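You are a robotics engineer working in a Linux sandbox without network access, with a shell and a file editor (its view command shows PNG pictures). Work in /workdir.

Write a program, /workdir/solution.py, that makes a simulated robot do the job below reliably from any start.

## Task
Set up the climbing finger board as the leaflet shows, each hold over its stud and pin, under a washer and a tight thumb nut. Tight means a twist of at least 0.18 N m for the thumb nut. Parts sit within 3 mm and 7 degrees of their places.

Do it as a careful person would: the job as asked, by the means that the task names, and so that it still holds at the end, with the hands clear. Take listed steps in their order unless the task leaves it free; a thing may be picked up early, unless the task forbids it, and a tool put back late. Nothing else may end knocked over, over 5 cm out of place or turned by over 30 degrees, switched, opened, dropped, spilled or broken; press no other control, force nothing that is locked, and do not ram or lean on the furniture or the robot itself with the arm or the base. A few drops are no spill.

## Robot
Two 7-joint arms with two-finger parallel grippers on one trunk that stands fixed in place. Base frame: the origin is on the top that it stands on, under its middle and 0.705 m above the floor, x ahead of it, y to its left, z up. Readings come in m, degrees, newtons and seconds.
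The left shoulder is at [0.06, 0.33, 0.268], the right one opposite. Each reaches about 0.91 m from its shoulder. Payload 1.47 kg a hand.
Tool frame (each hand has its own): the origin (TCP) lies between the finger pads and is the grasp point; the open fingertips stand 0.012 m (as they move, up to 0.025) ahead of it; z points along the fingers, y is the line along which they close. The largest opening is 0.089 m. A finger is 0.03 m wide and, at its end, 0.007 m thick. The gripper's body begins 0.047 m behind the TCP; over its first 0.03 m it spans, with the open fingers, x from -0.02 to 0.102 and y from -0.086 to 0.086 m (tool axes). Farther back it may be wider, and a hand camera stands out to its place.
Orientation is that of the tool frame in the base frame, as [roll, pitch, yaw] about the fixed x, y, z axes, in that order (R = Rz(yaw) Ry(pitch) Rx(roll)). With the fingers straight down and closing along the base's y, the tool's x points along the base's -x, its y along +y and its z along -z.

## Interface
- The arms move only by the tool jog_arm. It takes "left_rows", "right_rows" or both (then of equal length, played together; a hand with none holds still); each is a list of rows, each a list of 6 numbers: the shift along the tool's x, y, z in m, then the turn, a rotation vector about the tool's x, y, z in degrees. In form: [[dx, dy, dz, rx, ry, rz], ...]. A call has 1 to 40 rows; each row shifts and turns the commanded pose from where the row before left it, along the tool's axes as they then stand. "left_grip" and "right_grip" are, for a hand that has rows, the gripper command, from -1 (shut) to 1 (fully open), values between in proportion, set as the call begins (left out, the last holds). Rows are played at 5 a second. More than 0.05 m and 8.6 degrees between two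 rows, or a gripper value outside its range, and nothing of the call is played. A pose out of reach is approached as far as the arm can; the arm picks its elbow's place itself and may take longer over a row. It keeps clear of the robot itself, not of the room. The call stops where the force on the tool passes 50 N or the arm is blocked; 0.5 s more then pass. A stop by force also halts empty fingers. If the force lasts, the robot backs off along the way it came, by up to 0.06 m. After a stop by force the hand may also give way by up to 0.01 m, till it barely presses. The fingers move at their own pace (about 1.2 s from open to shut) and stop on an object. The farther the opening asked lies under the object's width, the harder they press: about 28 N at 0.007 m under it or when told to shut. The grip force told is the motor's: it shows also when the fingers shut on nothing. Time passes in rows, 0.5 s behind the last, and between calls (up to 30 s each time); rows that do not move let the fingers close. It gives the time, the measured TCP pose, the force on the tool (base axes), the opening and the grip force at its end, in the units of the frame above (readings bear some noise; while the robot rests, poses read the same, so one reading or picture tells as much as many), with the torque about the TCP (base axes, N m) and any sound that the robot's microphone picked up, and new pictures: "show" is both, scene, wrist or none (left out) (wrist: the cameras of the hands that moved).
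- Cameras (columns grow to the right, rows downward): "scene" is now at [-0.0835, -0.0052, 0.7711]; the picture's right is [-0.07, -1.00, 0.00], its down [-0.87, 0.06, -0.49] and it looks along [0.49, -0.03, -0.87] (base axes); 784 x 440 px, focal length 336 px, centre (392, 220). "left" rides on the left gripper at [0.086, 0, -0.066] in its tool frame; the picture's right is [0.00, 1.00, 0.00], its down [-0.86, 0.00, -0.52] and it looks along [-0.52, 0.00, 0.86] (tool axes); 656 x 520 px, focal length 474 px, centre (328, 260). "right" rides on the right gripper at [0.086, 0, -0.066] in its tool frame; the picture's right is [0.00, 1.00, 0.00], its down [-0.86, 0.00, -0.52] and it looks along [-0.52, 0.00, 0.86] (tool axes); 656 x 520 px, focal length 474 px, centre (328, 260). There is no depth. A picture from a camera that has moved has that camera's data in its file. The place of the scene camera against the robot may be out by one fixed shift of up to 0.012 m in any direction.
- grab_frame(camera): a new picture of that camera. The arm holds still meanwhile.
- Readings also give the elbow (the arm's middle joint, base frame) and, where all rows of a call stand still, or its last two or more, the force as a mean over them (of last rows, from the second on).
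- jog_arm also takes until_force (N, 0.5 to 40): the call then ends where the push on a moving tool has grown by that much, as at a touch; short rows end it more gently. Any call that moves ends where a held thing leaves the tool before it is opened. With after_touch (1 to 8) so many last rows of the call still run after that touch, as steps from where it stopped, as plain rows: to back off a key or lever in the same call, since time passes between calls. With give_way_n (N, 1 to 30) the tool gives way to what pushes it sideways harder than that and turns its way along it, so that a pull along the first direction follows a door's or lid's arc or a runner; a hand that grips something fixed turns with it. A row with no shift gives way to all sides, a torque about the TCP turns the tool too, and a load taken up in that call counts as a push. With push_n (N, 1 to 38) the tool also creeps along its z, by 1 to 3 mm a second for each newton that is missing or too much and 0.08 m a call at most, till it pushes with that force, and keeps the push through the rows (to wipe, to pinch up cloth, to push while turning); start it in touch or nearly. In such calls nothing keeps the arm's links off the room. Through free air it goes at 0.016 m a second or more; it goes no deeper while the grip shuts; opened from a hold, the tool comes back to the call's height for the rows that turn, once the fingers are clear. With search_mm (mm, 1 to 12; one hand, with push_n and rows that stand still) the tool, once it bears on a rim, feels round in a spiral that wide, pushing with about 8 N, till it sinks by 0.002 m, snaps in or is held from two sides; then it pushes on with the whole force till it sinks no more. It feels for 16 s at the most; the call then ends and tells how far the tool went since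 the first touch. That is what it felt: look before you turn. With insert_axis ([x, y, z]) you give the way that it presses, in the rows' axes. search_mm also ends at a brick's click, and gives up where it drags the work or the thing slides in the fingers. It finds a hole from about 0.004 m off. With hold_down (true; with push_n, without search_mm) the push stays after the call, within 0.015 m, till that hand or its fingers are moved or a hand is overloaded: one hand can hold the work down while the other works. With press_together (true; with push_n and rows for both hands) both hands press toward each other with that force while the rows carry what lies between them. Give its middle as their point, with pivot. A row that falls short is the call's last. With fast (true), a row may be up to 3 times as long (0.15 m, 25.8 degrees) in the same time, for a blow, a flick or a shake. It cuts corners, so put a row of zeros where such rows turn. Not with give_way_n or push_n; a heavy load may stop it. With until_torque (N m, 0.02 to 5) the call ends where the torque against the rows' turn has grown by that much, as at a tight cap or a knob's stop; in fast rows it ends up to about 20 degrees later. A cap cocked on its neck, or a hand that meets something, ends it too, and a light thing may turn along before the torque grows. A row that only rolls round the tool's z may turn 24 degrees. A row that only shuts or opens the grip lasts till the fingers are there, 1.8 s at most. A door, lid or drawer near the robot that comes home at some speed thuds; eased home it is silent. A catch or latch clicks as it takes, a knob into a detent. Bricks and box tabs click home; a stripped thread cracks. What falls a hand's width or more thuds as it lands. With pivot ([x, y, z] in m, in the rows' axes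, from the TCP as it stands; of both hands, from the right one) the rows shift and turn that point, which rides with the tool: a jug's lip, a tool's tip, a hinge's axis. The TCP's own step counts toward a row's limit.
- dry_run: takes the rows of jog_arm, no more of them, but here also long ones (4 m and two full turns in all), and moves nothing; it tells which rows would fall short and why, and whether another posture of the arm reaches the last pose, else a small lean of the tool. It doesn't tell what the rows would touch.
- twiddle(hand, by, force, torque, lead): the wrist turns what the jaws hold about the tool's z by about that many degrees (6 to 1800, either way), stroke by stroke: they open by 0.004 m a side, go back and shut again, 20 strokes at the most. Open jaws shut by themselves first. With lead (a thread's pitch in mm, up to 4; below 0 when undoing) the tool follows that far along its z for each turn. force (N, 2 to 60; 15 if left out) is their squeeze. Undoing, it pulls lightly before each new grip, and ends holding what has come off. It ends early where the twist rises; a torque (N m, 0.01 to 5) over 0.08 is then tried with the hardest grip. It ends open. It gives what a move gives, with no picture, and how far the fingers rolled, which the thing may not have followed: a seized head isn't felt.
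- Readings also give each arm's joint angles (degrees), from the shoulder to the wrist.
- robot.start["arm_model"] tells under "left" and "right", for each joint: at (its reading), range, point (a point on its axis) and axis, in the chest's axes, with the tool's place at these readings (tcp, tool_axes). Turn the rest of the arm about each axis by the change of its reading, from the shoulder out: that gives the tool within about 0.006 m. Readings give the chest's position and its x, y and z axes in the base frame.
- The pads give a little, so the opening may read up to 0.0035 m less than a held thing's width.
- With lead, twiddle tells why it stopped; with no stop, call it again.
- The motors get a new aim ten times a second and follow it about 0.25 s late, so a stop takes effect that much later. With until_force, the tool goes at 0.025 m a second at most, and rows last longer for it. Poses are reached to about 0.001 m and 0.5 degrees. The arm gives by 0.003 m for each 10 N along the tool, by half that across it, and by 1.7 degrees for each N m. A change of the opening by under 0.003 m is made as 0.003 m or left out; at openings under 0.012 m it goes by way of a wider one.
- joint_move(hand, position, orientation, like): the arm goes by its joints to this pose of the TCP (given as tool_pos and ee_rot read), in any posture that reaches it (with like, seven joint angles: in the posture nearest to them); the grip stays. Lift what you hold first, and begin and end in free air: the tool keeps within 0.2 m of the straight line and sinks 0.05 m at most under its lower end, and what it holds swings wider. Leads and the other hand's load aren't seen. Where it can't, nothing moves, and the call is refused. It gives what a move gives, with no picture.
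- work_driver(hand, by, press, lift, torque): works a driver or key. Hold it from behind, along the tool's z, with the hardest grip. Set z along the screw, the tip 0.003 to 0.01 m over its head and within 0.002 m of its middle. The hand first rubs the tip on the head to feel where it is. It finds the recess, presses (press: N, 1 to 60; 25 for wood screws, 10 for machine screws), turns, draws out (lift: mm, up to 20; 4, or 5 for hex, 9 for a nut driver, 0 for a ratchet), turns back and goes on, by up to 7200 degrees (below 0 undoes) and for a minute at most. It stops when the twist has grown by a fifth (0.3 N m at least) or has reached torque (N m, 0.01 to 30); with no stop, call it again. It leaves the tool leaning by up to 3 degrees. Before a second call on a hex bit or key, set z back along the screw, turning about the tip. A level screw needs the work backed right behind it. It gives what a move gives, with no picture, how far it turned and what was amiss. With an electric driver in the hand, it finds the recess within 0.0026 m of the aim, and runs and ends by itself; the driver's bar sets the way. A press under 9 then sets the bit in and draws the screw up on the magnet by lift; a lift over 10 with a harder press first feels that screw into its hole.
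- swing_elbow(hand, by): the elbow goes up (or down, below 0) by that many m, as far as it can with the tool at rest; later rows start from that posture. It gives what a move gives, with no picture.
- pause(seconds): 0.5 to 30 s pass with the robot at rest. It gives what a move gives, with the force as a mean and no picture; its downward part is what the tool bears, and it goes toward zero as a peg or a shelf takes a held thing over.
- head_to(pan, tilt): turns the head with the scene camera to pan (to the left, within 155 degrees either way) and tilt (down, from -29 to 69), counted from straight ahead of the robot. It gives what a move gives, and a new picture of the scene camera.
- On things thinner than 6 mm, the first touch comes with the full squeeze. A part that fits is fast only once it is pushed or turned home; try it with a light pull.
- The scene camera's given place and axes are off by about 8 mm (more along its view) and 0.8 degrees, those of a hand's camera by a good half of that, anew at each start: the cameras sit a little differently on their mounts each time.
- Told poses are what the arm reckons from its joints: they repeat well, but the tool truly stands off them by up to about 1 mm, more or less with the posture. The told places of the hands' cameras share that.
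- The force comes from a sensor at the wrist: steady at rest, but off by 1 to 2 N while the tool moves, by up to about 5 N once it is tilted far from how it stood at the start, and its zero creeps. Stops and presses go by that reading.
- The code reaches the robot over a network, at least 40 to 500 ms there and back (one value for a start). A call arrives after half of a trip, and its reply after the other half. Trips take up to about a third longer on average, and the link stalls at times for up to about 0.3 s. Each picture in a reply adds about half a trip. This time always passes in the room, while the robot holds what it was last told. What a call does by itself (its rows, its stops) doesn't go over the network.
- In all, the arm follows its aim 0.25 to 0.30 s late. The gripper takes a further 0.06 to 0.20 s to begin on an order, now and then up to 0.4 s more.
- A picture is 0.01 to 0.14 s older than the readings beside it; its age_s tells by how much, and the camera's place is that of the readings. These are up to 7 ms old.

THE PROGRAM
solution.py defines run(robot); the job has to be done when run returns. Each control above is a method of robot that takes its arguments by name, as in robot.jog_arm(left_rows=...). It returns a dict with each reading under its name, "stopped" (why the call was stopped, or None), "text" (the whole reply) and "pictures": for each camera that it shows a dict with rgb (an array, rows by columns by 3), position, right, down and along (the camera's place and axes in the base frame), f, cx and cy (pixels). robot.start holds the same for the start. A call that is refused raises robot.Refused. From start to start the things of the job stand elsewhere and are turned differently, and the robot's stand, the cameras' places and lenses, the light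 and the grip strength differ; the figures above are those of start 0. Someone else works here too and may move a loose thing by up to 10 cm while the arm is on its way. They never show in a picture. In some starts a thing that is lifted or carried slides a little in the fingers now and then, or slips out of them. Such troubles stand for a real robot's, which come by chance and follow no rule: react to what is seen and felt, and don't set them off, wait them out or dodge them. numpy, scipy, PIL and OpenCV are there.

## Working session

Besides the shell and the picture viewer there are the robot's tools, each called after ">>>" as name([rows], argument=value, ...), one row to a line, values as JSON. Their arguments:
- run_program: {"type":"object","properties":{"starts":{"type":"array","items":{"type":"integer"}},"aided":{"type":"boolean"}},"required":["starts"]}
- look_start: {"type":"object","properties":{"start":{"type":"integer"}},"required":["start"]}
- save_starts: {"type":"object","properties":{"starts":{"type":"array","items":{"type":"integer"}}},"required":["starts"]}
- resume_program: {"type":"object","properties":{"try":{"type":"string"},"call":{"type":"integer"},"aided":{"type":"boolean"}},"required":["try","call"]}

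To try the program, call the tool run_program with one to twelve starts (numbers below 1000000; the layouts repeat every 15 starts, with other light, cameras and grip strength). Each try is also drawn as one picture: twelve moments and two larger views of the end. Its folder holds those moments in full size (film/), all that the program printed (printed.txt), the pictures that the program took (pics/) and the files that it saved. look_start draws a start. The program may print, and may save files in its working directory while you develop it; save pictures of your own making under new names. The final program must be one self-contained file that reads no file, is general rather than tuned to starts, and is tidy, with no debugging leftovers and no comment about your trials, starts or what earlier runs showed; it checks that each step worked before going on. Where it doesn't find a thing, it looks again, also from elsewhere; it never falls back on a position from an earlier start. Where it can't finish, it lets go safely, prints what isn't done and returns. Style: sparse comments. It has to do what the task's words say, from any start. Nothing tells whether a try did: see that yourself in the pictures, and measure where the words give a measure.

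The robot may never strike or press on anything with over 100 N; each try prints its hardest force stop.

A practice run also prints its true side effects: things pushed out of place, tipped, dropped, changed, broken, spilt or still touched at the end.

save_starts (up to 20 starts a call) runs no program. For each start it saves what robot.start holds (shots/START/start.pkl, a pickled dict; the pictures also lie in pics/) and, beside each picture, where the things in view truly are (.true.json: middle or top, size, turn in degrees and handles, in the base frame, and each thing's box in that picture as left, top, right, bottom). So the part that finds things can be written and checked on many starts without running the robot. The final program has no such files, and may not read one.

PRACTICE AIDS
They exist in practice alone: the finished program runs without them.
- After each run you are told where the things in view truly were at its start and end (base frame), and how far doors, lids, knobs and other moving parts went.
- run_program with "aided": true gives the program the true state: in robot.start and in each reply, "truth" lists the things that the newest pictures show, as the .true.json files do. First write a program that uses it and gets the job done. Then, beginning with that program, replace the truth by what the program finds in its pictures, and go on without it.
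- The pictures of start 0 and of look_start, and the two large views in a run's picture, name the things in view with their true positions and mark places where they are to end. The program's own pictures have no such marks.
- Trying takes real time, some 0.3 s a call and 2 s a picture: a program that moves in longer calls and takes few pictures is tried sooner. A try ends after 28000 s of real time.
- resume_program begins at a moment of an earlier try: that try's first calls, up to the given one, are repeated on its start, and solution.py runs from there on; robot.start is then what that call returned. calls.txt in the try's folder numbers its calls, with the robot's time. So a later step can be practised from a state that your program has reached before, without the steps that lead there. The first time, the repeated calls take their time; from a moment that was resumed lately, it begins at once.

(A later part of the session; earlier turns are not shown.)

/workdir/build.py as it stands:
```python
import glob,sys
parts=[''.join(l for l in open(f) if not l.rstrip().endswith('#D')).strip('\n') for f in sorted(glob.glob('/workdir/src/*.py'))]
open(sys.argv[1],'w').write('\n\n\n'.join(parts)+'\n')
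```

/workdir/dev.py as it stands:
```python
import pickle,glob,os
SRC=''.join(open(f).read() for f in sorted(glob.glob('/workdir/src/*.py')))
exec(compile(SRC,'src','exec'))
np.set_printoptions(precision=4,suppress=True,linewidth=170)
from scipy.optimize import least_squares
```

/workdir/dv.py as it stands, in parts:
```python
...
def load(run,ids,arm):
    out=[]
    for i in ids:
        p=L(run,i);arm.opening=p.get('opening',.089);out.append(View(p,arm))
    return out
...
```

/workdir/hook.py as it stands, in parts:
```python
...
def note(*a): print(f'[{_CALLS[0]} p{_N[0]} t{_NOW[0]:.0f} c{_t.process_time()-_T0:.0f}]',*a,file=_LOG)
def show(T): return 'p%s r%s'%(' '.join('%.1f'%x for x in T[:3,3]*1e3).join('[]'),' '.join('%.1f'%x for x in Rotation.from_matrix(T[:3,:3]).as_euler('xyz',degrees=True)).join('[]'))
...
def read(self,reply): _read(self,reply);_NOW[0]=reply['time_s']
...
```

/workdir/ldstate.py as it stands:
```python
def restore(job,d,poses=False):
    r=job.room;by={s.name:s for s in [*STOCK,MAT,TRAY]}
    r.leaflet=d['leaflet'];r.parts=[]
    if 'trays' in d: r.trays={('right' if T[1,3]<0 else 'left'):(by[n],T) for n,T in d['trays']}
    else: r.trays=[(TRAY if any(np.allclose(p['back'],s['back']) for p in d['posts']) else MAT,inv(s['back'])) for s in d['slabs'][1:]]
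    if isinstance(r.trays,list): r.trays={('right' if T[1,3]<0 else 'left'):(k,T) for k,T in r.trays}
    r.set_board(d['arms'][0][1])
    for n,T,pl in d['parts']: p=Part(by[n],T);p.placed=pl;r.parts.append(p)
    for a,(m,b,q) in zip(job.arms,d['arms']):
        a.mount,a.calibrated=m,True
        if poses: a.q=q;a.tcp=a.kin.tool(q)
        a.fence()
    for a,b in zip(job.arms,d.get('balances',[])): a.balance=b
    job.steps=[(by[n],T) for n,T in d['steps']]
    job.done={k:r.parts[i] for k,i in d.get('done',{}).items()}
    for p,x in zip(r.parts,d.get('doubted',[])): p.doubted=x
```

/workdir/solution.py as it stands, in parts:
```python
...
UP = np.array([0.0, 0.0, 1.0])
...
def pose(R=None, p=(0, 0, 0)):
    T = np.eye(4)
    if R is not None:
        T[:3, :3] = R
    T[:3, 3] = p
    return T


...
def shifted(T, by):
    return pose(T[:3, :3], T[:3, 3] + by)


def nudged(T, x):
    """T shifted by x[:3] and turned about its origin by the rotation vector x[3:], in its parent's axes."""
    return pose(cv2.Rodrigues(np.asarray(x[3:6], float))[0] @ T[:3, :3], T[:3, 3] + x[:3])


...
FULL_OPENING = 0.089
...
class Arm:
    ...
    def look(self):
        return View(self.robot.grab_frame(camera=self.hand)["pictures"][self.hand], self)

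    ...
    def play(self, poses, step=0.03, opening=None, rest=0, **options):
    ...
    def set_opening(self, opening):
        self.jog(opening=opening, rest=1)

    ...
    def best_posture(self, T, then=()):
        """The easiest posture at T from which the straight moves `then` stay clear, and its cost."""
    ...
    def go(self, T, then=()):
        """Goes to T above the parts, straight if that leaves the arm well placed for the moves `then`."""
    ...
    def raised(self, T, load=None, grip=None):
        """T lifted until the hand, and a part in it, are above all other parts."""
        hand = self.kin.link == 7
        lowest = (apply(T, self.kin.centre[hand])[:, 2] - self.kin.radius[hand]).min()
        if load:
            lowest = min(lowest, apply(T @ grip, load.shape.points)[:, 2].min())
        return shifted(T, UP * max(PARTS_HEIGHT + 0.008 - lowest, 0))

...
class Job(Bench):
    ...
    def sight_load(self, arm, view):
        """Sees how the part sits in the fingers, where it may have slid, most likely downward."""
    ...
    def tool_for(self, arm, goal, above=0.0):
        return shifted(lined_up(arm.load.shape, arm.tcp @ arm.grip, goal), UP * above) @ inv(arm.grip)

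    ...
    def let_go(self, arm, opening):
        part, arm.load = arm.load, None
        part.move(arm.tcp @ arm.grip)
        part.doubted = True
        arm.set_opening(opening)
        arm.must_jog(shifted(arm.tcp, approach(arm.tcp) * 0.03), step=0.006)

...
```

```bash
cd /workdir; cat > faultsol.py <<'E'
exec(open('/workdir/dev.py').read());exec(open('/workdir/hook.py').read())
_bring,_mount,_run=Job.bring,Job.mount,run
FAULTS={}
def bring(self,plan,above):
    k=len(self.done);arm=plan.arm
    if FAULTS.get(k)=='drop' and plan.mounts:
        del FAULTS[k];T=arm.raised(plan.goal@plan.tool,arm.load,arm.grip);u=RNG.uniform(.15,1)
        mid=nudged(arm.tcp,np.r_[(T[:3,3]-arm.tcp[:3,3])*u+UP*RNG.uniform(0,.04),0,0,0])
        if arm.best_posture(mid)[1]<np.inf: arm.go(mid)
        note('FAULT drop',arm.load.shape.name,show(arm.tcp@arm.grip));asked=arm.asked;part,arm.load=arm.load,None
        arm.set_opening(min(arm.opening+.012,FULL_OPENING));arm.load=part;arm.set_opening(asked)
    return _bring(self,plan,above)
def mount(self,plan):
    k=len(self.done);arm=plan.arm;f=FAULTS.get(k)
    if f=='wrong':
        del FAULTS[k];note('FAULT wrong');plan.goal=shifted(plan.goal,self.room.board[:3,0]*.04*(1 if k==15 else -1))
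    if f=='lean':
        del FAULTS[k];note('FAULT lean');_bring(self,plan,.024);self.sight_load(arm,arm.look())
        G=shifted(plan.goal,UP*.0145);G=pose(Rotation.from_rotvec(arm.tcp[:3,1]*np.radians(24)).as_matrix()@G[:3,:3],G[:3,3])
        arm.play([self.tool_for(arm,G,.01)],step=.003,until_force=4);arm.play([self.tool_for(arm,G)],step=.002,until_force=4)
        return self.let_go(arm,plan.release)
    return _mount(self,plan)
Job.bring,Job.mount=bring,mount
def run(robot):
    global RNG
    RNG=np.random.default_rng(int(abs(np.sum(robot.start['pictures']['left']['rgb'][::9,::9].astype(int)))))
    FAULTS.update({int(RNG.integers(2,6)):'drop',int(RNG.integers(6,10)):'drop',int(RNG.integers(10,14)):'drop'})
    FAULTS.update(zip(RNG.permutation([14,15,16]).tolist(),('drop',str(RNG.choice(['lean','lean','wrong'])))))
    note('FAULTS',FAULTS);_run(robot)
E
cp faultsol.py solution.py
```

```text
(no output)
```

>>> run_program(starts=[15,17,19,22,24,26], aided=true)

```text
start 15: the program ran to its end; ended at 1981 s after 907 calls; force stops 0; side effects: none; picture: runs/031_start15/film.png
truly, at the start (base frame, m): red climbing hold middle [0.221, -0.08, 0.02], turned 178.0 degrees; thick washer middle [0.683, 0.148, 0.018], turned 45.0 degrees; blue climbing hold middle [0.184, -0.289, 0.02], turned 22.0 degrees; thick washer middle [0.724, 0.19, 0.018], turned 45.0 degrees; yellow climbing hold middle [0.138, -0.207, 0.02], turned 46.0 degrees; thick washer middle [0.765, 0.231, 0.018], turned 45.0 degrees; green climbing hold middle [0.275, -0.221, 0.02], turned -40.0 degrees; thick washer middle [0.806, 0.272, 0.018], turned 45.0 degrees; dark finger rung middle [0.096, -0.132, 0.019], turned 45.0 degrees; pale finger rung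 middle [0.062, -0.091, 0.016], turned 46.0 degrees; climbing peg middle [0.562, 0.38, 0.044], turned -5.0 degrees; climbing peg middle [0.438, 0.293, 0.013], turned -47.0 degrees; climbing peg middle [0.588, 0.21, 0.044], turned 156.0 degrees; thumb nut middle [0.626, 0.443, 0.017], turned -30.0 degrees; thumb nut middle [0.581, 0.479, 0.01], turned -57.0 degrees; thumb nut middle [0.859, 0.284, 0.011], turned -118.0 degrees
truly, at the end (base frame, m): red climbing hold middle [0.292, 0.055, 0.037], turned 44.0 degrees; blue climbing hold middle [0.449, 0.206, 0.037], turned 135.0 degrees; thick washer middle [0.454, 0.21, 0.05], turned 43.0 degrees; yellow climbing hold middle [0.381, -0.022, 0.037], turned -45.0 degrees; green climbing hold middle [0.531, 0.133, 0.037], turned -135.0 degrees; thick washer middle [0.527, 0.136, 0.05], turned 31.0 degrees; dark finger rung middle [0.358, 0.147, 0.036], turned -134.0 degrees; pale finger rung middle [0.395, 0.11, 0.033], turned 45.0 degrees; climbing peg middle [0.437, 0.069, 0.041], turned -11.0 degrees; climbing peg middle [0.498, 0.065, 0.041], turned 139.0 degrees; climbing peg middle [0.442, 0.007, 0.041], turned -41.0 degrees; thumb nut middle [0.454, 0.21, 0.06], turned -33.0 degrees; thumb nut middle [0.299, 0.049, 0.06], turned -94.0 degrees; thumb nut middle [0.528, 0.136, 0.06], turned -124.0 degrees; thumb nut middle [0.375, -0.028, 0.06], turned 175.0 degrees; coffee dripper middle [0.616, 0.767, 0.159], turned -55.0 degrees
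truly, parts that move: coffee mill crank turns from 0 (shut) to 360 (open) degrees: 0 at the start, 0 to 0 on the way, 0 at the end

start 17: the program ran to its end; ended at 807 s after 507 calls; force stops 0; side effects: none; picture: runs/031_start17/film.png
truly, at the start (base frame, m): red climbing hold middle [0.255, -0.083, 0.02], turned 33.0 degrees; thick washer middle [0.683, 0.148, 0.018], turned 45.0 degrees; blue climbing hold middle [0.232, -0.325, 0.02], turned 156.0 degrees; thick washer middle [0.724, 0.19, 0.018], turned 45.0 degrees; yellow climbing hold middle [0.166, -0.187, 0.02], turned 45.0 degrees; thick washer middle [0.765, 0.231, 0.018], turned 45.0 degrees; green climbing hold middle [0.389, -0.209, 0.02], turned -116.0 degrees; thick washer middle [0.806, 0.272, 0.018], turned 45.0 degrees; dark finger rung middle [0.175, -0.069, 0.019], turned 45.0 degrees; pale finger rung middle [0.072, -0.16, 0.016], turned 34.0 degrees; climbing peg middle [0.703, 0.383, 0.044], turned -1.0 degrees; climbing peg middle [0.527, 0.351, 0.044], turned 106.0 degrees; climbing peg middle [0.617, 0.303, 0.044], turned -17.0 degrees; thumb nut middle [0.829, 0.221, 0.013], turned -112.0 degrees; thumb nut middle [0.777, 0.161, 0.01], turned 95.0 degrees; thumb nut middle [0.552, 0.245, 0.017], turned -142.0 degrees
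truly, at the end (base frame, m): red climbing hold middle [0.295, 0.056, 0.037], turned 45.0 degrees; blue climbing hold middle [0.452, 0.207, 0.037], turned 135.0 degrees; thick washer middle [0.456, 0.211, 0.05], turned 45.0 degrees; yellow climbing hold middle [0.383, -0.021, 0.037], turned -45.0 degrees; green climbing hold middle [0.534, 0.133, 0.037], turned -135.0 degrees; thick washer middle [0.592, 0.161, 0.002], turned -26.0 degrees; dark finger rung middle [0.36, 0.148, 0.036], turned 45.0 degrees; pale finger rung middle [0.398, 0.112, 0.033], turned 45.0 degrees; climbing peg middle [0.703, 0.383, 0.044], turned -1.0 degrees; climbing peg middle [0.527, 0.352, 0.044], turned 106.0 degrees; climbing peg middle [0.617, 0.303, 0.044], turned -17.0 degrees; thumb nut middle [0.829, 0.221, 0.013], turned -112.0 degrees; thumb nut middle [0.777, 0.161, 0.01], turned 95.0 degrees; thumb nut middle [0.709, 0.279, 0.017], turned -17.0 degrees; coffee dripper middle [0.616, 0.767, 0.159], turned -55.0 degrees; finger board leaflet middle [0.239, 0.27, 0.133], turned 45.0 degrees
truly, parts that move: coffee mill crank turns from 0 (shut) to 360 (open) degrees: 0 at the start, 0 to 0 on the way, 0 at the end; coffee mill drawer slides from 0 (shut) to 75 (open) mm: 0 at the start, 0 to 0 on the way, 0 at the end
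Stopped: no grasp reaches the washer. Not done: washer, thumb nut, thumb nut, thumb nut, thumb nut, peg, peg, peg.

start 19: the program ran to its end; ended at 2447 s after 1308 calls; force stops 0; side effects: none; picture: runs/031_start19/film.png
truly, at the start (base frame, m): red climbing hold middle [0.253, -0.106, 0.02], turned 53.0 degrees; thick washer middle [0.683, 0.148, 0.018], turned 45.0 degrees; blue climbing hold middle [0.239, -0.344, 0.02], turned 77.0 degrees; thick washer middle [0.724, 0.19, 0.018], turned 45.0 degrees; thick washer middle [0.765, 0.231, 0.018], turned 45.0 degrees; thick washer middle [0.806, 0.272, 0.018], turned 45.0 degrees; dark finger rung middle [0.175, -0.069, 0.019], turned 45.0 degrees; pale finger rung middle [0.262, -0.272, 0.016], turned 135.0 degrees; climbing peg middle [0.61, 0.274, 0.044], turned 11.0 degrees; climbing peg middle [0.701, 0.284, 0.044], turned 174.0 degrees; climbing peg middle [0.493, 0.33, 0.044], turned 44.0 degrees; thumb nut middle [0.798, 0.168, 0.014], turned -137.0 degrees; thumb nut middle [0.756, 0.143, 0.01], turned 69.0 degrees; thumb nut middle [0.605, 0.457, 0.017], turned 140.0 degrees; thumb nut middle [0.686, 0.214, 0.017], turned -48.0 degrees; finger board leaflet middle [0.239, 0.27, 0.133], turned 45.0 degrees
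truly, at the end (base frame, m): red climbing hold middle [0.294, 0.053, 0.037], turned 45.0 degrees; blue climbing hold middle [0.449, 0.205, 0.037], turned 135.0 degrees; yellow climbing hold middle [0.382, -0.023, 0.037], turned -44.0 degrees; green climbing hold middle [0.532, 0.133, 0.037], turned -134.0 degrees; thick washer middle [0.528, 0.137, 0.05], turned 47.0 degrees; dark finger rung middle [0.358, 0.146, 0.036], turned 45.0 degrees; pale finger rung middle [0.395, 0.11, 0.033], turned -134.0 degrees; climbing peg middle [0.438, 0.069, 0.041], turned 6.0 degrees; climbing peg middle [0.443, 0.007, 0.041], turned 180.0 degrees; climbing peg middle [0.51, 0.254, 0.013], turned -135.0 degrees; thumb nut middle [0.528, 0.136, 0.06], turned -158.0 degrees; thumb nut middle [0.454, 0.21, 0.06], turned -56.0 degrees; coffee dripper middle [0.616, 0.767, 0.159], turned -55.0 degrees; finger board leaflet middle [0.239, 0.27, 0.133], turned 45.0 degrees
truly, parts that move: coffee mill crank turns from 0 (shut) to 360 (open) degrees: 0 at the start, 0 to 0 on the way, 0 at the end; coffee mill drawer slides from 0 (shut) to 75 (open) mm: 0 at the start, 0 to 0 on the way, 0 at the end
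Stopped: no grasp reaches the peg. Not done: peg.

start 22: the program ran to its end; ended at 2106 s after 862 calls; force stops 0; side effects: none; picture: runs/031_start22/film.png
truly, at the start (base frame, m): red climbing hold middle [0.279, -0.082, 0.02], turned 113.0 degrees; thick washer middle [0.683, 0.148, 0.018], turned 45.0 degrees; blue climbing hold middle [0.281, -0.265, 0.02], turned -63.0 degrees; thick washer middle [0.724, 0.19, 0.018], turned 45.0 degrees; yellow climbing hold middle [0.166, -0.187, 0.02], turned 45.0 degrees; thick washer middle [0.765, 0.231, 0.018], turned 45.0 degrees; green climbing hold middle [0.389, -0.211, 0.02], turned -170.0 degrees; thick washer middle [0.806, 0.272, 0.018], turned 45.0 degrees; dark finger rung middle [0.062, -0.186, 0.017], turned 66.0 degrees; pale finger rung middle [0.145, -0.069, 0.016], turned -125.0 degrees; climbing peg middle [0.574, 0.518, 0.012], turned 47.0 degrees; climbing peg middle [0.593, 0.398, 0.044], turned 30.0 degrees; climbing peg middle [0.589, 0.313, 0.044], turned 112.0 degrees; thumb nut middle [0.822, 0.214, 0.013], turned 68.0 degrees; thumb nut middle [0.488, 0.331, 0.017], turned 17.0 degrees; thumb nut middle [0.719, 0.419, 0.013], turned 62.0 degrees
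truly, at the end (base frame, m): red climbing hold middle [0.292, 0.057, 0.037], turned 44.0 degrees; thick washer middle [0.298, 0.05, 0.05], turned 45.0 degrees; blue climbing hold middle [0.45, 0.206, 0.037], turned 134.0 degrees; thick washer middle [0.455, 0.211, 0.05], turned 42.0 degrees; yellow climbing hold middle [0.379, -0.021, 0.037], turned -46.0 degrees; thick washer middle [0.374, -0.027, 0.05], turned 17.0 degrees; green climbing hold middle [0.532, 0.131, 0.037], turned -135.0 degrees; dark finger rung middle [0.359, 0.148, 0.036], turned -135.0 degrees; pale finger rung middle [0.395, 0.111, 0.033], turned 45.0 degrees; climbing peg middle [0.566, 0.197, 0.013], turned -134.0 degrees; thumb nut middle [0.374, -0.027, 0.06], turned 110.0 degrees; thumb nut middle [0.528, 0.135, 0.06], turned 162.0 degrees; thumb nut middle [0.455, 0.21, 0.06], turned 52.0 degrees; thumb nut middle [0.298, 0.05, 0.06], turned 150.0 degrees; coffee dripper middle [0.616, 0.767, 0.159], turned -55.0 degrees; finger board leaflet middle [0.239, 0.27, 0.133], turned 45.0 degrees
truly, parts that move: coffee mill crank turns from 0 (shut) to 360 (open) degrees: 0 at the start, 0 to 0 on the way, 0 at the end; coffee mill drawer slides from 0 (shut) to 75 (open) mm: 0 at the start, 0 to 0 on the way, 0 at the end
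Stopped: no grasp reaches the peg. Not done: peg.

start 24: the program ran to its end; ended at 2269 s after 907 calls; force stops 0; side effects: none; picture: runs/031_start24/film.png
truly, at the start (base frame, m): red climbing hold middle [0.231, -0.107, 0.02], turned -141.0 degrees; thick washer middle [0.683, 0.148, 0.018], turned 45.0 degrees; blue climbing hold middle [0.272, -0.298, 0.02], turned 118.0 degrees; thick washer middle [0.724, 0.19, 0.018], turned 45.0 degrees; yellow climbing hold middle [0.166, -0.187, 0.02], turned 45.0 degrees; thick washer middle [0.765, 0.231, 0.018], turned 45.0 degrees; green climbing hold middle [0.307, -0.194, 0.02], turned 62.0 degrees; thick washer middle [0.806, 0.272, 0.018], turned 45.0 degrees; dark finger rung middle [0.131, -0.136, 0.019], turned -136.0 degrees; pale finger rung middle [0.092, -0.071, 0.016], turned 45.0 degrees; climbing peg middle [0.568, 0.388, 0.044], turned -76.0 degrees; climbing peg middle [0.463, 0.284, 0.035], turned 0.0 degrees; climbing peg middle [0.632, 0.3, 0.044], turned -107.0 degrees; thumb nut middle [0.771, 0.367, 0.013], turned 119.0 degrees; thumb nut middle [0.516, 0.346, 0.017], turned 166.0 degrees; thumb nut middle [0.619, 0.436, 0.017], turned 57.0 degrees
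truly, at the end (base frame, m): red climbing hold middle [0.292, 0.055, 0.037], turned 44.0 degrees; blue climbing hold middle [0.449, 0.205, 0.037], turned 135.0 degrees; thick washer middle [0.454, 0.21, 0.05], turned 71.0 degrees; yellow climbing hold middle [0.38, -0.023, 0.037], turned -46.0 degrees; green climbing hold middle [0.532, 0.131, 0.037], turned -136.0 degrees; thick washer middle [0.528, 0.135, 0.05], turned 44.0 degrees; dark finger rung middle [0.358, 0.148, 0.036], turned -135.0 degrees; pale finger rung middle [0.395, 0.11, 0.033], turned 45.0 degrees; climbing peg middle [0.441, 0.007, 0.041], turned -65.0 degrees; climbing peg middle [0.437, 0.068, 0.041], turned 63.0 degrees; climbing peg middle [0.498, 0.063, 0.041], turned -88.0 degrees; thumb nut middle [0.454, 0.21, 0.06], turned 148.0 degrees; thumb nut middle [0.298, 0.049, 0.06], turned 152.0 degrees; thumb nut middle [0.528, 0.135, 0.06], turned -166.0 degrees; thumb nut middle [0.374, -0.028, 0.06], turned 80.0 degrees; coffee dripper middle [0.616, 0.767, 0.159], turned -55.0 degrees
truly, parts that move: coffee mill drawer slides from 0 (shut) to 75 (open) mm: 0 at the start, 0 to 0 on the way, 0 at the end; coffee mill crank turns from 0 (shut) to 360 (open) degrees: 0 at the start, 0 to 0 on the way, 0 at the end

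start 26: the program ran to its end; ended at 1944 s after 810 calls; force stops 0; side effects: none; picture: runs/031_start26/film.png
truly, at the start (base frame, m): red climbing hold middle [0.235, -0.106, 0.02], turned 103.0 degrees; thick washer middle [0.683, 0.148, 0.018], turned 45.0 degrees; blue climbing hold middle [0.268, -0.311, 0.02], turned 97.0 degrees; thick washer middle [0.724, 0.19, 0.018], turned 45.0 degrees; thick washer middle [0.765, 0.231, 0.018], turned 45.0 degrees; thick washer middle [0.806, 0.272, 0.018], turned 45.0 degrees; dark finger rung middle [0.126, -0.045, 0.019], turned 146.0 degrees; climbing peg middle [0.578, 0.455, 0.044], turned -28.0 degrees; climbing peg middle [0.632, 0.365, 0.044], turned -104.0 degrees; climbing peg middle [0.505, 0.281, 0.044], turned 4.0 degrees; thumb nut middle [0.682, 0.302, 0.017], turned 93.0 degrees; thumb nut middle [0.631, 0.156, 0.017], turned 128.0 degrees; thumb nut middle [0.711, 0.364, 0.017], turned -18.0 degrees; thumb nut middle [0.824, 0.196, 0.008], turned 94.0 degrees; finger board leaflet middle [0.239, 0.27, 0.133], turned 45.0 degrees; finger board middle [0.416, 0.093, 0.033], turned 45.0 degrees
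truly, at the end (base frame, m): red climbing hold middle [0.294, 0.057, 0.037], turned 45.0 degrees; thick washer middle [0.301, 0.051, 0.05], turned 33.0 degrees; blue climbing hold middle [0.453, 0.207, 0.037], turned 134.0 degrees; thick washer middle [0.457, 0.211, 0.05], turned 47.0 degrees; yellow climbing hold middle [0.383, -0.021, 0.037], turned -46.0 degrees; thick washer middle [0.377, -0.026, 0.05], turned 50.0 degrees; green climbing hold middle [0.535, 0.133, 0.037], turned -135.0 degrees; thick washer middle [0.531, 0.137, 0.05], turned 45.0 degrees; dark finger rung middle [0.361, 0.149, 0.036], turned -136.0 degrees; pale finger rung middle [0.398, 0.112, 0.033], turned -135.0 degrees; climbing peg middle [0.44, 0.07, 0.041], turned -16.0 degrees; climbing peg middle [0.443, 0.009, 0.041], turned -95.0 degrees; climbing peg middle [0.5, 0.065, 0.041], turned -64.0 degrees; thumb nut middle [0.457, 0.211, 0.06], turned 89.0 degrees; thumb nut middle [0.301, 0.051, 0.06], turned 117.0 degrees; thumb nut middle [0.377, -0.026, 0.06], turned -31.0 degrees
truly, parts that move: coffee mill drawer slides from 0 (shut) to 75 (open) mm: 0 at the start, 0 to 0 on the way, 0 at the end; coffee mill crank turns from 0 (shut) to 360 (open) degrees: 0 at the start, 0 to 0 on the way, 0 at the end
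```

```bash
cd /workdir; ls; wc -l src/*.py; python build.py final.py; cp final.py solution.py; wc -l final.py; awk 'length>120' final.py | head; ls runs | tail -20
```

```text
__pycache__
ba.py
ba2.py
ba_out.pkl
build.py
caps.py
cast.py
cast2.py
dev.py
devsol.py
drift.pkl
drift2.pkl
dv.py
e30.py
e31.py
ed.py
ed1.py
exp1.py
exp2.py
faultsol.py
final.py
final_v1.py
g.py
hf.py
holds0.pkl
holds1.pkl
hook.py
kin0.py
kin1.py
l66.py
l75.py
ld.py
ldstate.py
lg.sh
lib0.py
lt.py
lv.py
m66.py
mont.py
o.py
o1.txt
o2.txt
pics
q.py
runs
shots
solution.py
src
src_bak1
src_bak2
src_bak3
src_bak4
src_bak5
src_bak6
src_bak7
src_bak8
src_bak9
st.py
start0
t.py
t10.py
t11.py
t12.py
t13.py
t14.py
t15.py
t16.py
t17.py
t2.py
t3.py
t4.py
t5.py
t6.py
t7.py
t8.py
t9.py
u1.py
u2.py
u3.py
u4.py
u5.py
u6.py
u7.py
v
w1.py
w2.py
w3.py
   126 src/a_geom.py
   122 src/b_kin.py
   142 src/c_shapes.py
   146 src/d_view.py
    92 src/e0_fit.py
   227 src/e1_find.py
   200 src/f_room.py
   367 src/g_arm.py
   329 src/h_survey.py
   254 src/i_plan.py
   447 src/j_job.py
  2452 total
2428 final.py
028_start82
029_start66
029_start72
029_start73
029_start74
029_start78
029_start81
029_start83
029_start84
029_start85
029_start86
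029_start87
029_start88
030_start66
031_start15
031_start17
031_start19
031_start22
031_start24
031_start26
```

```bash
cd /workdir; for s in 15 17 19 22 24 26; do echo == $s; grep -E "FAULT|TROUBLE|SLIP|RECOVER|leant|Lost|shaken|no grasp" runs/031_start$s/log.txt | cut -c1-220; done
```

```text
== 15
[0 p0 t0 c0] FAULTS {3: 'drop', 9: 'drop', 11: 'drop', 15: 'drop', 16: 'wrong'}
[92 p30 t139 c35] TROUBLE the dark rung is not where it was
[179 p50 t279 c47] FAULT drop blue hold p[424.5 131.3 121.1] r[0.0 -0.0 111.0]
[181 p50 t282 c47] SLIP jog_arm None 0.0679 p[417.5 136.9 143.6] r[180.0 20.0 21.0]
[181 p50 t282 c47] TROUBLE the blue hold slipped out of the fingers
[441 p91 t594 c65] FAULT drop washer p[734.3 238.3 111.9] r[0.1 0.3 -0.0]
[443 p91 t596 c65] SLIP jog_arm None 0.0119 p[736.5 236.8 136.3] r[-179.9 19.7 150.0]
[443 p91 t596 c65] TROUBLE the washer slipped out of the fingers
[536 p110 t904 c74] FAULT drop thumb nut p[545.1 334.8 105.6] r[0.1 0.1 5.2]
[538 p110 t906 c74] SLIP jog_arm None 0.018 p[544.9 335.4 134.3] r[180.0 -0.1 140.1]
[538 p110 t906 c74] TROUBLE the thumb nut slipped out of the fingers
[747 p144 t1750 c96] FAULT drop peg p[477.0 54.6 95.7] r[-0.1 0.0 -4.5]
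[749 p144 t1752 c96] SLIP jog_arm None 0.0145 p[476.9 54.4 166.6] r[-179.8 0.0 145.4]
[749 p144 t1752 c96] TROUBLE the peg slipped out of the fingers
[773 p150 t1785 c101] TROUBLE the finger board is not where it was
[824 p164 t1872 c117] TROUBLE the left arm fell short: stopped in row 14 (left hand): the force on the tool changed by as much as was asked; the commanded pose now lies on the row's line, as far along as the tool got
[840 p169 t1896 c119] FAULT wrong
[844 p170 t1902 c120] TROUBLE the peg has slid too far in the fingers
== 17
[0 p0 t0 c0] FAULTS {2: 'drop', 9: 'drop', 12: 'drop', 15: 'drop', 16: 'lean'}
[148 p40 t251 c44] FAULT drop red hold p[277.5 -30.8 111.2] r[0.3 -0.2 123.6]
[150 p40 t254 c44] SLIP jog_arm None 0.0472 p[279.6 -35.3 135.4] r[-179.8 -0.2 123.6]
[150 p40 t254 c44] TROUBLE the red hold slipped out of the fingers
[401 p83 t613 c70] FAULT drop washer p[575.9 158.1 129.4] r[0.2 0.1 0.1]
[403 p83 t616 c70] SLIP jog_arm None 0.0116 p[578.3 157.9 153.6] r[-179.9 -19.9 0.0]
[403 p83 t616 c70] TROUBLE the washer slipped out of the fingers
[411 p86 t632 c75] TROUBLE no grasp reaches the washer
[444 p95 t694 c83] TROUBLE no grasp reaches the washer
[452 p98 t711 c86] TROUBLE no grasp reaches the washer
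[459 p101 t724 c89] TROUBLE no grasp reaches the washer
[467 p104 t737 c92] TROUBLE no grasp reaches the washer
[474 p107 t749 c95] TROUBLE no grasp reaches the washer
[481 p110 t763 c98] TROUBLE no grasp reaches the washer
[489 p113 t778 c101] TROUBLE no grasp reaches the washer
[497 p116 t792 c104] TROUBLE no grasp reaches the washer
[505 p119 t807 c107] TROUBLE no grasp reaches the washer
<run_path>.Trouble: no grasp reaches the washer
== 19
[0 p0 t0 c0] FAULTS {5: 'drop', 7: 'drop', 13: 'drop', 14: 'drop', 15: 'lean'}
[216 p55 t381 c56] FAULT drop green hold p[432.5 -22.2 117.8] r[0.1 -0.2 -71.8]
[218 p55 t384 c56] SLIP jog_arm None 0.0341 p[433.0 -24.4 144.2] r[179.9 0.1 108.2]
[218 p55 t384 c56] TROUBLE the green hold slipped out of the fingers
[309 p71 t511 c62] FAULT drop washer p[628.9 199.0 114.3] r[-0.5 0.2 -0.1]
[311 p71 t514 c62] SLIP jog_arm None 0.0117 p[629.6 198.5 136.6] r[179.5 -0.1 -30.2]
[311 p71 t514 c62] TROUBLE the washer slipped out of the fingers
[622 p124 t1465 c102] FAULT drop thumb nut p[372.7 41.6 125.0] r[-86.6 -73.3 -97.3]
[624 p124 t1468 c102] SLIP jog_arm None 0.018 p[389.5 39.7 143.1] r[-178.2 22.0 -3.3]
[624 p124 t1468 c102] TROUBLE the thumb nut slipped out of the fingers
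[724 p137 t1762 c110] FAULT drop peg p[469.3 209.4 103.1] r[0.3 0.0 -3.5]
[726 p137 t1764 c110] SLIP jog_arm None 0.0147 p[469.0 209.2 174.2] r[179.7 0.0 176.5]
[726 p137 t1764 c110] TROUBLE the peg slipped out of the fingers
[811 p147 t1861 c115] FAULT lean
[856 p158 t1937 c124] TROUBLE no grasp reaches the peg
[917 p161 t2004 c131] TROUBLE no grasp reaches the peg
[955 p164 t2048 c137] TROUBLE no grasp reaches the peg
[994 p167 t2092 c143] TROUBLE no grasp reaches the peg
[1033 p170 t2135 c149] TROUBLE no grasp reaches the peg
[1072 p173 t2179 c156] TROUBLE no grasp reaches the peg
[1111 p176 t2224 c162] TROUBLE no grasp reaches the peg
[1150 p179 t2268 c169] TROUBLE no grasp reaches the peg
[1189 p182 t2315 c175] TROUBLE no grasp reaches the peg
[1228 p185 t2359 c181] TROUBLE no grasp reaches the peg
[1267 p188 t2403 c187] TROUBLE no grasp reaches the peg
[1306 p191 t2447 c193] TROUBLE no grasp reaches the peg
<run_path>.Trouble: no grasp reaches the peg
== 22
[0 p0 t0 c0] FAULTS {3: 'drop', 9: 'drop', 10: 'drop', 15: 'drop', 14: 'lean'}
[176 p45 t296 c50] FAULT drop blue hold p[398.8 69.0 111.3] r[0.3 -0.1 26.2]
[178 p45 t299 c50] SLIP jog_arm None 0.038 p[401.8 70.2 136.8] r[179.7 0.1 -153.8]
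[178 p45 t299 c50] TROUBLE the blue hold slipped out of the fingers
[407 p83 t622 c71] FAULT drop washer p[602.3 171.6 128.4] r[-0.3 0.1 -0.0]
[409 p83 t625 c71] SLIP jog_arm None 0.012 p[604.8 170.9 154.2] r[-179.7 20.1 150.1]
[409 p83 t625 c71] TROUBLE the washer slipped out of the fingers
[468 p94 t700 c76] FAULT drop thumb nut p[458.1 287.8 126.7] r[-0.3 0.4 -97.5]
[470 p94 t702 c76] SLIP jog_arm None 0.018 p[458.4 286.9 154.9] r[-179.7 -0.5 97.5]
[470 p94 t702 c76] TROUBLE the thumb nut slipped out of the fingers
[583 p115 t1228 c90] shaken [ 172.4  -65.4 -144.1   62.3  -64.    46.    13.6]
[693 p137 t1782 c177] FAULT lean
[743 p150 t1862 c182] FAULT drop peg p[526.1 228.1 94.9] r[0.2 0.0 -19.1]
[745 p150 t1865 c182] SLIP jog_arm None 0.0149 p[526.1 227.6 165.2] r[180.0 -0.2 70.9]
[745 p150 t1865 c182] TROUBLE the peg slipped out of the fingers
[782 p161 t1928 c193] TROUBLE no grasp reaches the peg
[789 p164 t1944 c199] TROUBLE no grasp reaches the peg
[796 p167 t1960 c204] TROUBLE no grasp reaches the peg
[804 p170 t1981 c210] TROUBLE no grasp reaches the peg
[811 p173 t1997 c216] TROUBLE no grasp reaches the peg
[818 p176 t2013 c222] TROUBLE no grasp reaches the peg
[825 p179 t2028 c228] TROUBLE no grasp reaches the peg
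[832 p182 t2043 c233] TROUBLE no grasp reaches the peg
[839 p185 t2058 c238] TROUBLE no grasp reaches the peg
[846 p188 t2074 c244] TROUBLE no grasp reaches the peg
[853 p191 t2090 c249] TROUBLE no grasp reaches the peg
[860 p194 t2106 c255] TROUBLE no grasp reaches the peg
<run_path>.Trouble: no grasp reaches the peg
== 24
[0 p0 t0 c0] FAULTS {5: 'drop', 7: 'drop', 11: 'drop', 14: 'drop', 16: 'lean'}
[114 p35 t213 c51] TROUBLE the right arm fell short: None
[157 p45 t297 c62] SLIP jog_arm stopped in row 12 (right hand): the held thing left the tool; the commanded pose is now the measured one 0.0467 p[263.7 -25.3 118.4] r[-179.9 0.2 42.1]
[157 p45 t297 c62] TROUBLE the red hold slipped out of the fingers
[210 p60 t396 c71] TROUBLE the yellow hold is not where it was
[255 p70 t482 c79] FAULT drop green hold p[409.9 -48.7 105.9] r[0.3 0.3 152.5]
[257 p70 t485 c79] SLIP jog_arm None 0.0345 p[408.1 -47.7 131.4] r[179.7 -0.3 -27.4]
[257 p70 t485 c79] TROUBLE the green hold slipped out of the fingers
[357 p86 t638 c87] FAULT drop washer p[475.2 209.4 98.4] r[0.1 0.0 -0.1]
[359 p86 t641 c87] SLIP jog_arm None 0.0116 p[475.2 209.1 120.8] r[-179.9 0.1 -30.1]
[359 p86 t641 c87] TROUBLE the washer slipped out of the fingers
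[535 p120 t1066 c103] FAULT drop thumb nut p[473.1 241.7 102.1] r[-0.1 0.0 62.1]
[537 p120 t1068 c103] SLIP jog_arm None 0.0188 p[471.9 246.0 129.8] r[180.0 -0.1 -73.0]
[537 p120 t1068 c103] TROUBLE the thumb nut slipped out of the fingers
[671 p143 t1602 c149] TROUBLE no grasp reaches the thumb nut
[718 p154 t1777 c217] SLIP jog_arm stopped in row 8 (left hand): the held thing left the tool; the commanded pose is now the measured one 0.0188 p[584.0 224.8 89.6] r[179.7 20.0 -137.8]
[718 p154 t1777 c217] TROUBLE the thumb nut slipped out of the fingers
[794 p167 t2072 c237] FAULT drop peg p[348.4 3.5 130.1] r[-0.1 0.1 -113.8]
[796 p167 t2075 c237] SLIP jog_arm None 0.0145 p[348.3 3.3 200.7] r[-179.8 0.1 -23.8]
[796 p167 t2075 c237] TROUBLE the peg slipped out of the fingers
[860 p182 t2198 c245] FAULT lean
== 26
[0 p0 t0 c0] FAULTS {3: 'drop', 6: 'drop', 11: 'drop', 14: 'drop', 15: 'wrong'}
[175 p45 t313 c47] FAULT drop blue hold p[403.1 51.4 110.4] r[-0.3 0.2 -173.5]
[177 p45 t316 c47] SLIP jog_arm None 0.0381 p[400.5 51.6 136.5] r[-179.7 -0.2 6.4]
[177 p45 t316 c47] TROUBLE the blue hold slipped out of the fingers
[279 p65 t496 c56] FAULT drop washer p[485.3 98.2 96.3] r[0.1 -0.0 -0.0]
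[281 p65 t499 c56] SLIP jog_arm None 0.0115 p[485.6 98.0 118.5] r[-179.9 0.1 -60.0]
[281 p65 t499 c56] TROUBLE the washer slipped out of the fingers
[502 p102 t963 c71] FAULT drop thumb nut p[576.4 259.7 128.4] r[-0.0 0.0 -141.7]
[504 p102 t966 c71] SLIP jog_arm None 0.0189 p[576.6 259.2 156.3] r[180.0 0.0 53.3]
[504 p102 t966 c71] TROUBLE the thumb nut slipped out of the fingers
[683 p131 t1746 c91] FAULT drop peg p[487.3 221.1 119.6] r[-0.4 -0.1 5.7]
[685 p131 t1748 c91] SLIP jog_arm None 0.0144 p[487.5 221.8 190.1] r[-179.8 0.4 125.8]
[685 p131 t1748 c91] TROUBLE the peg slipped out of the fingers
[725 p141 t1812 c95] FAULT wrong
```

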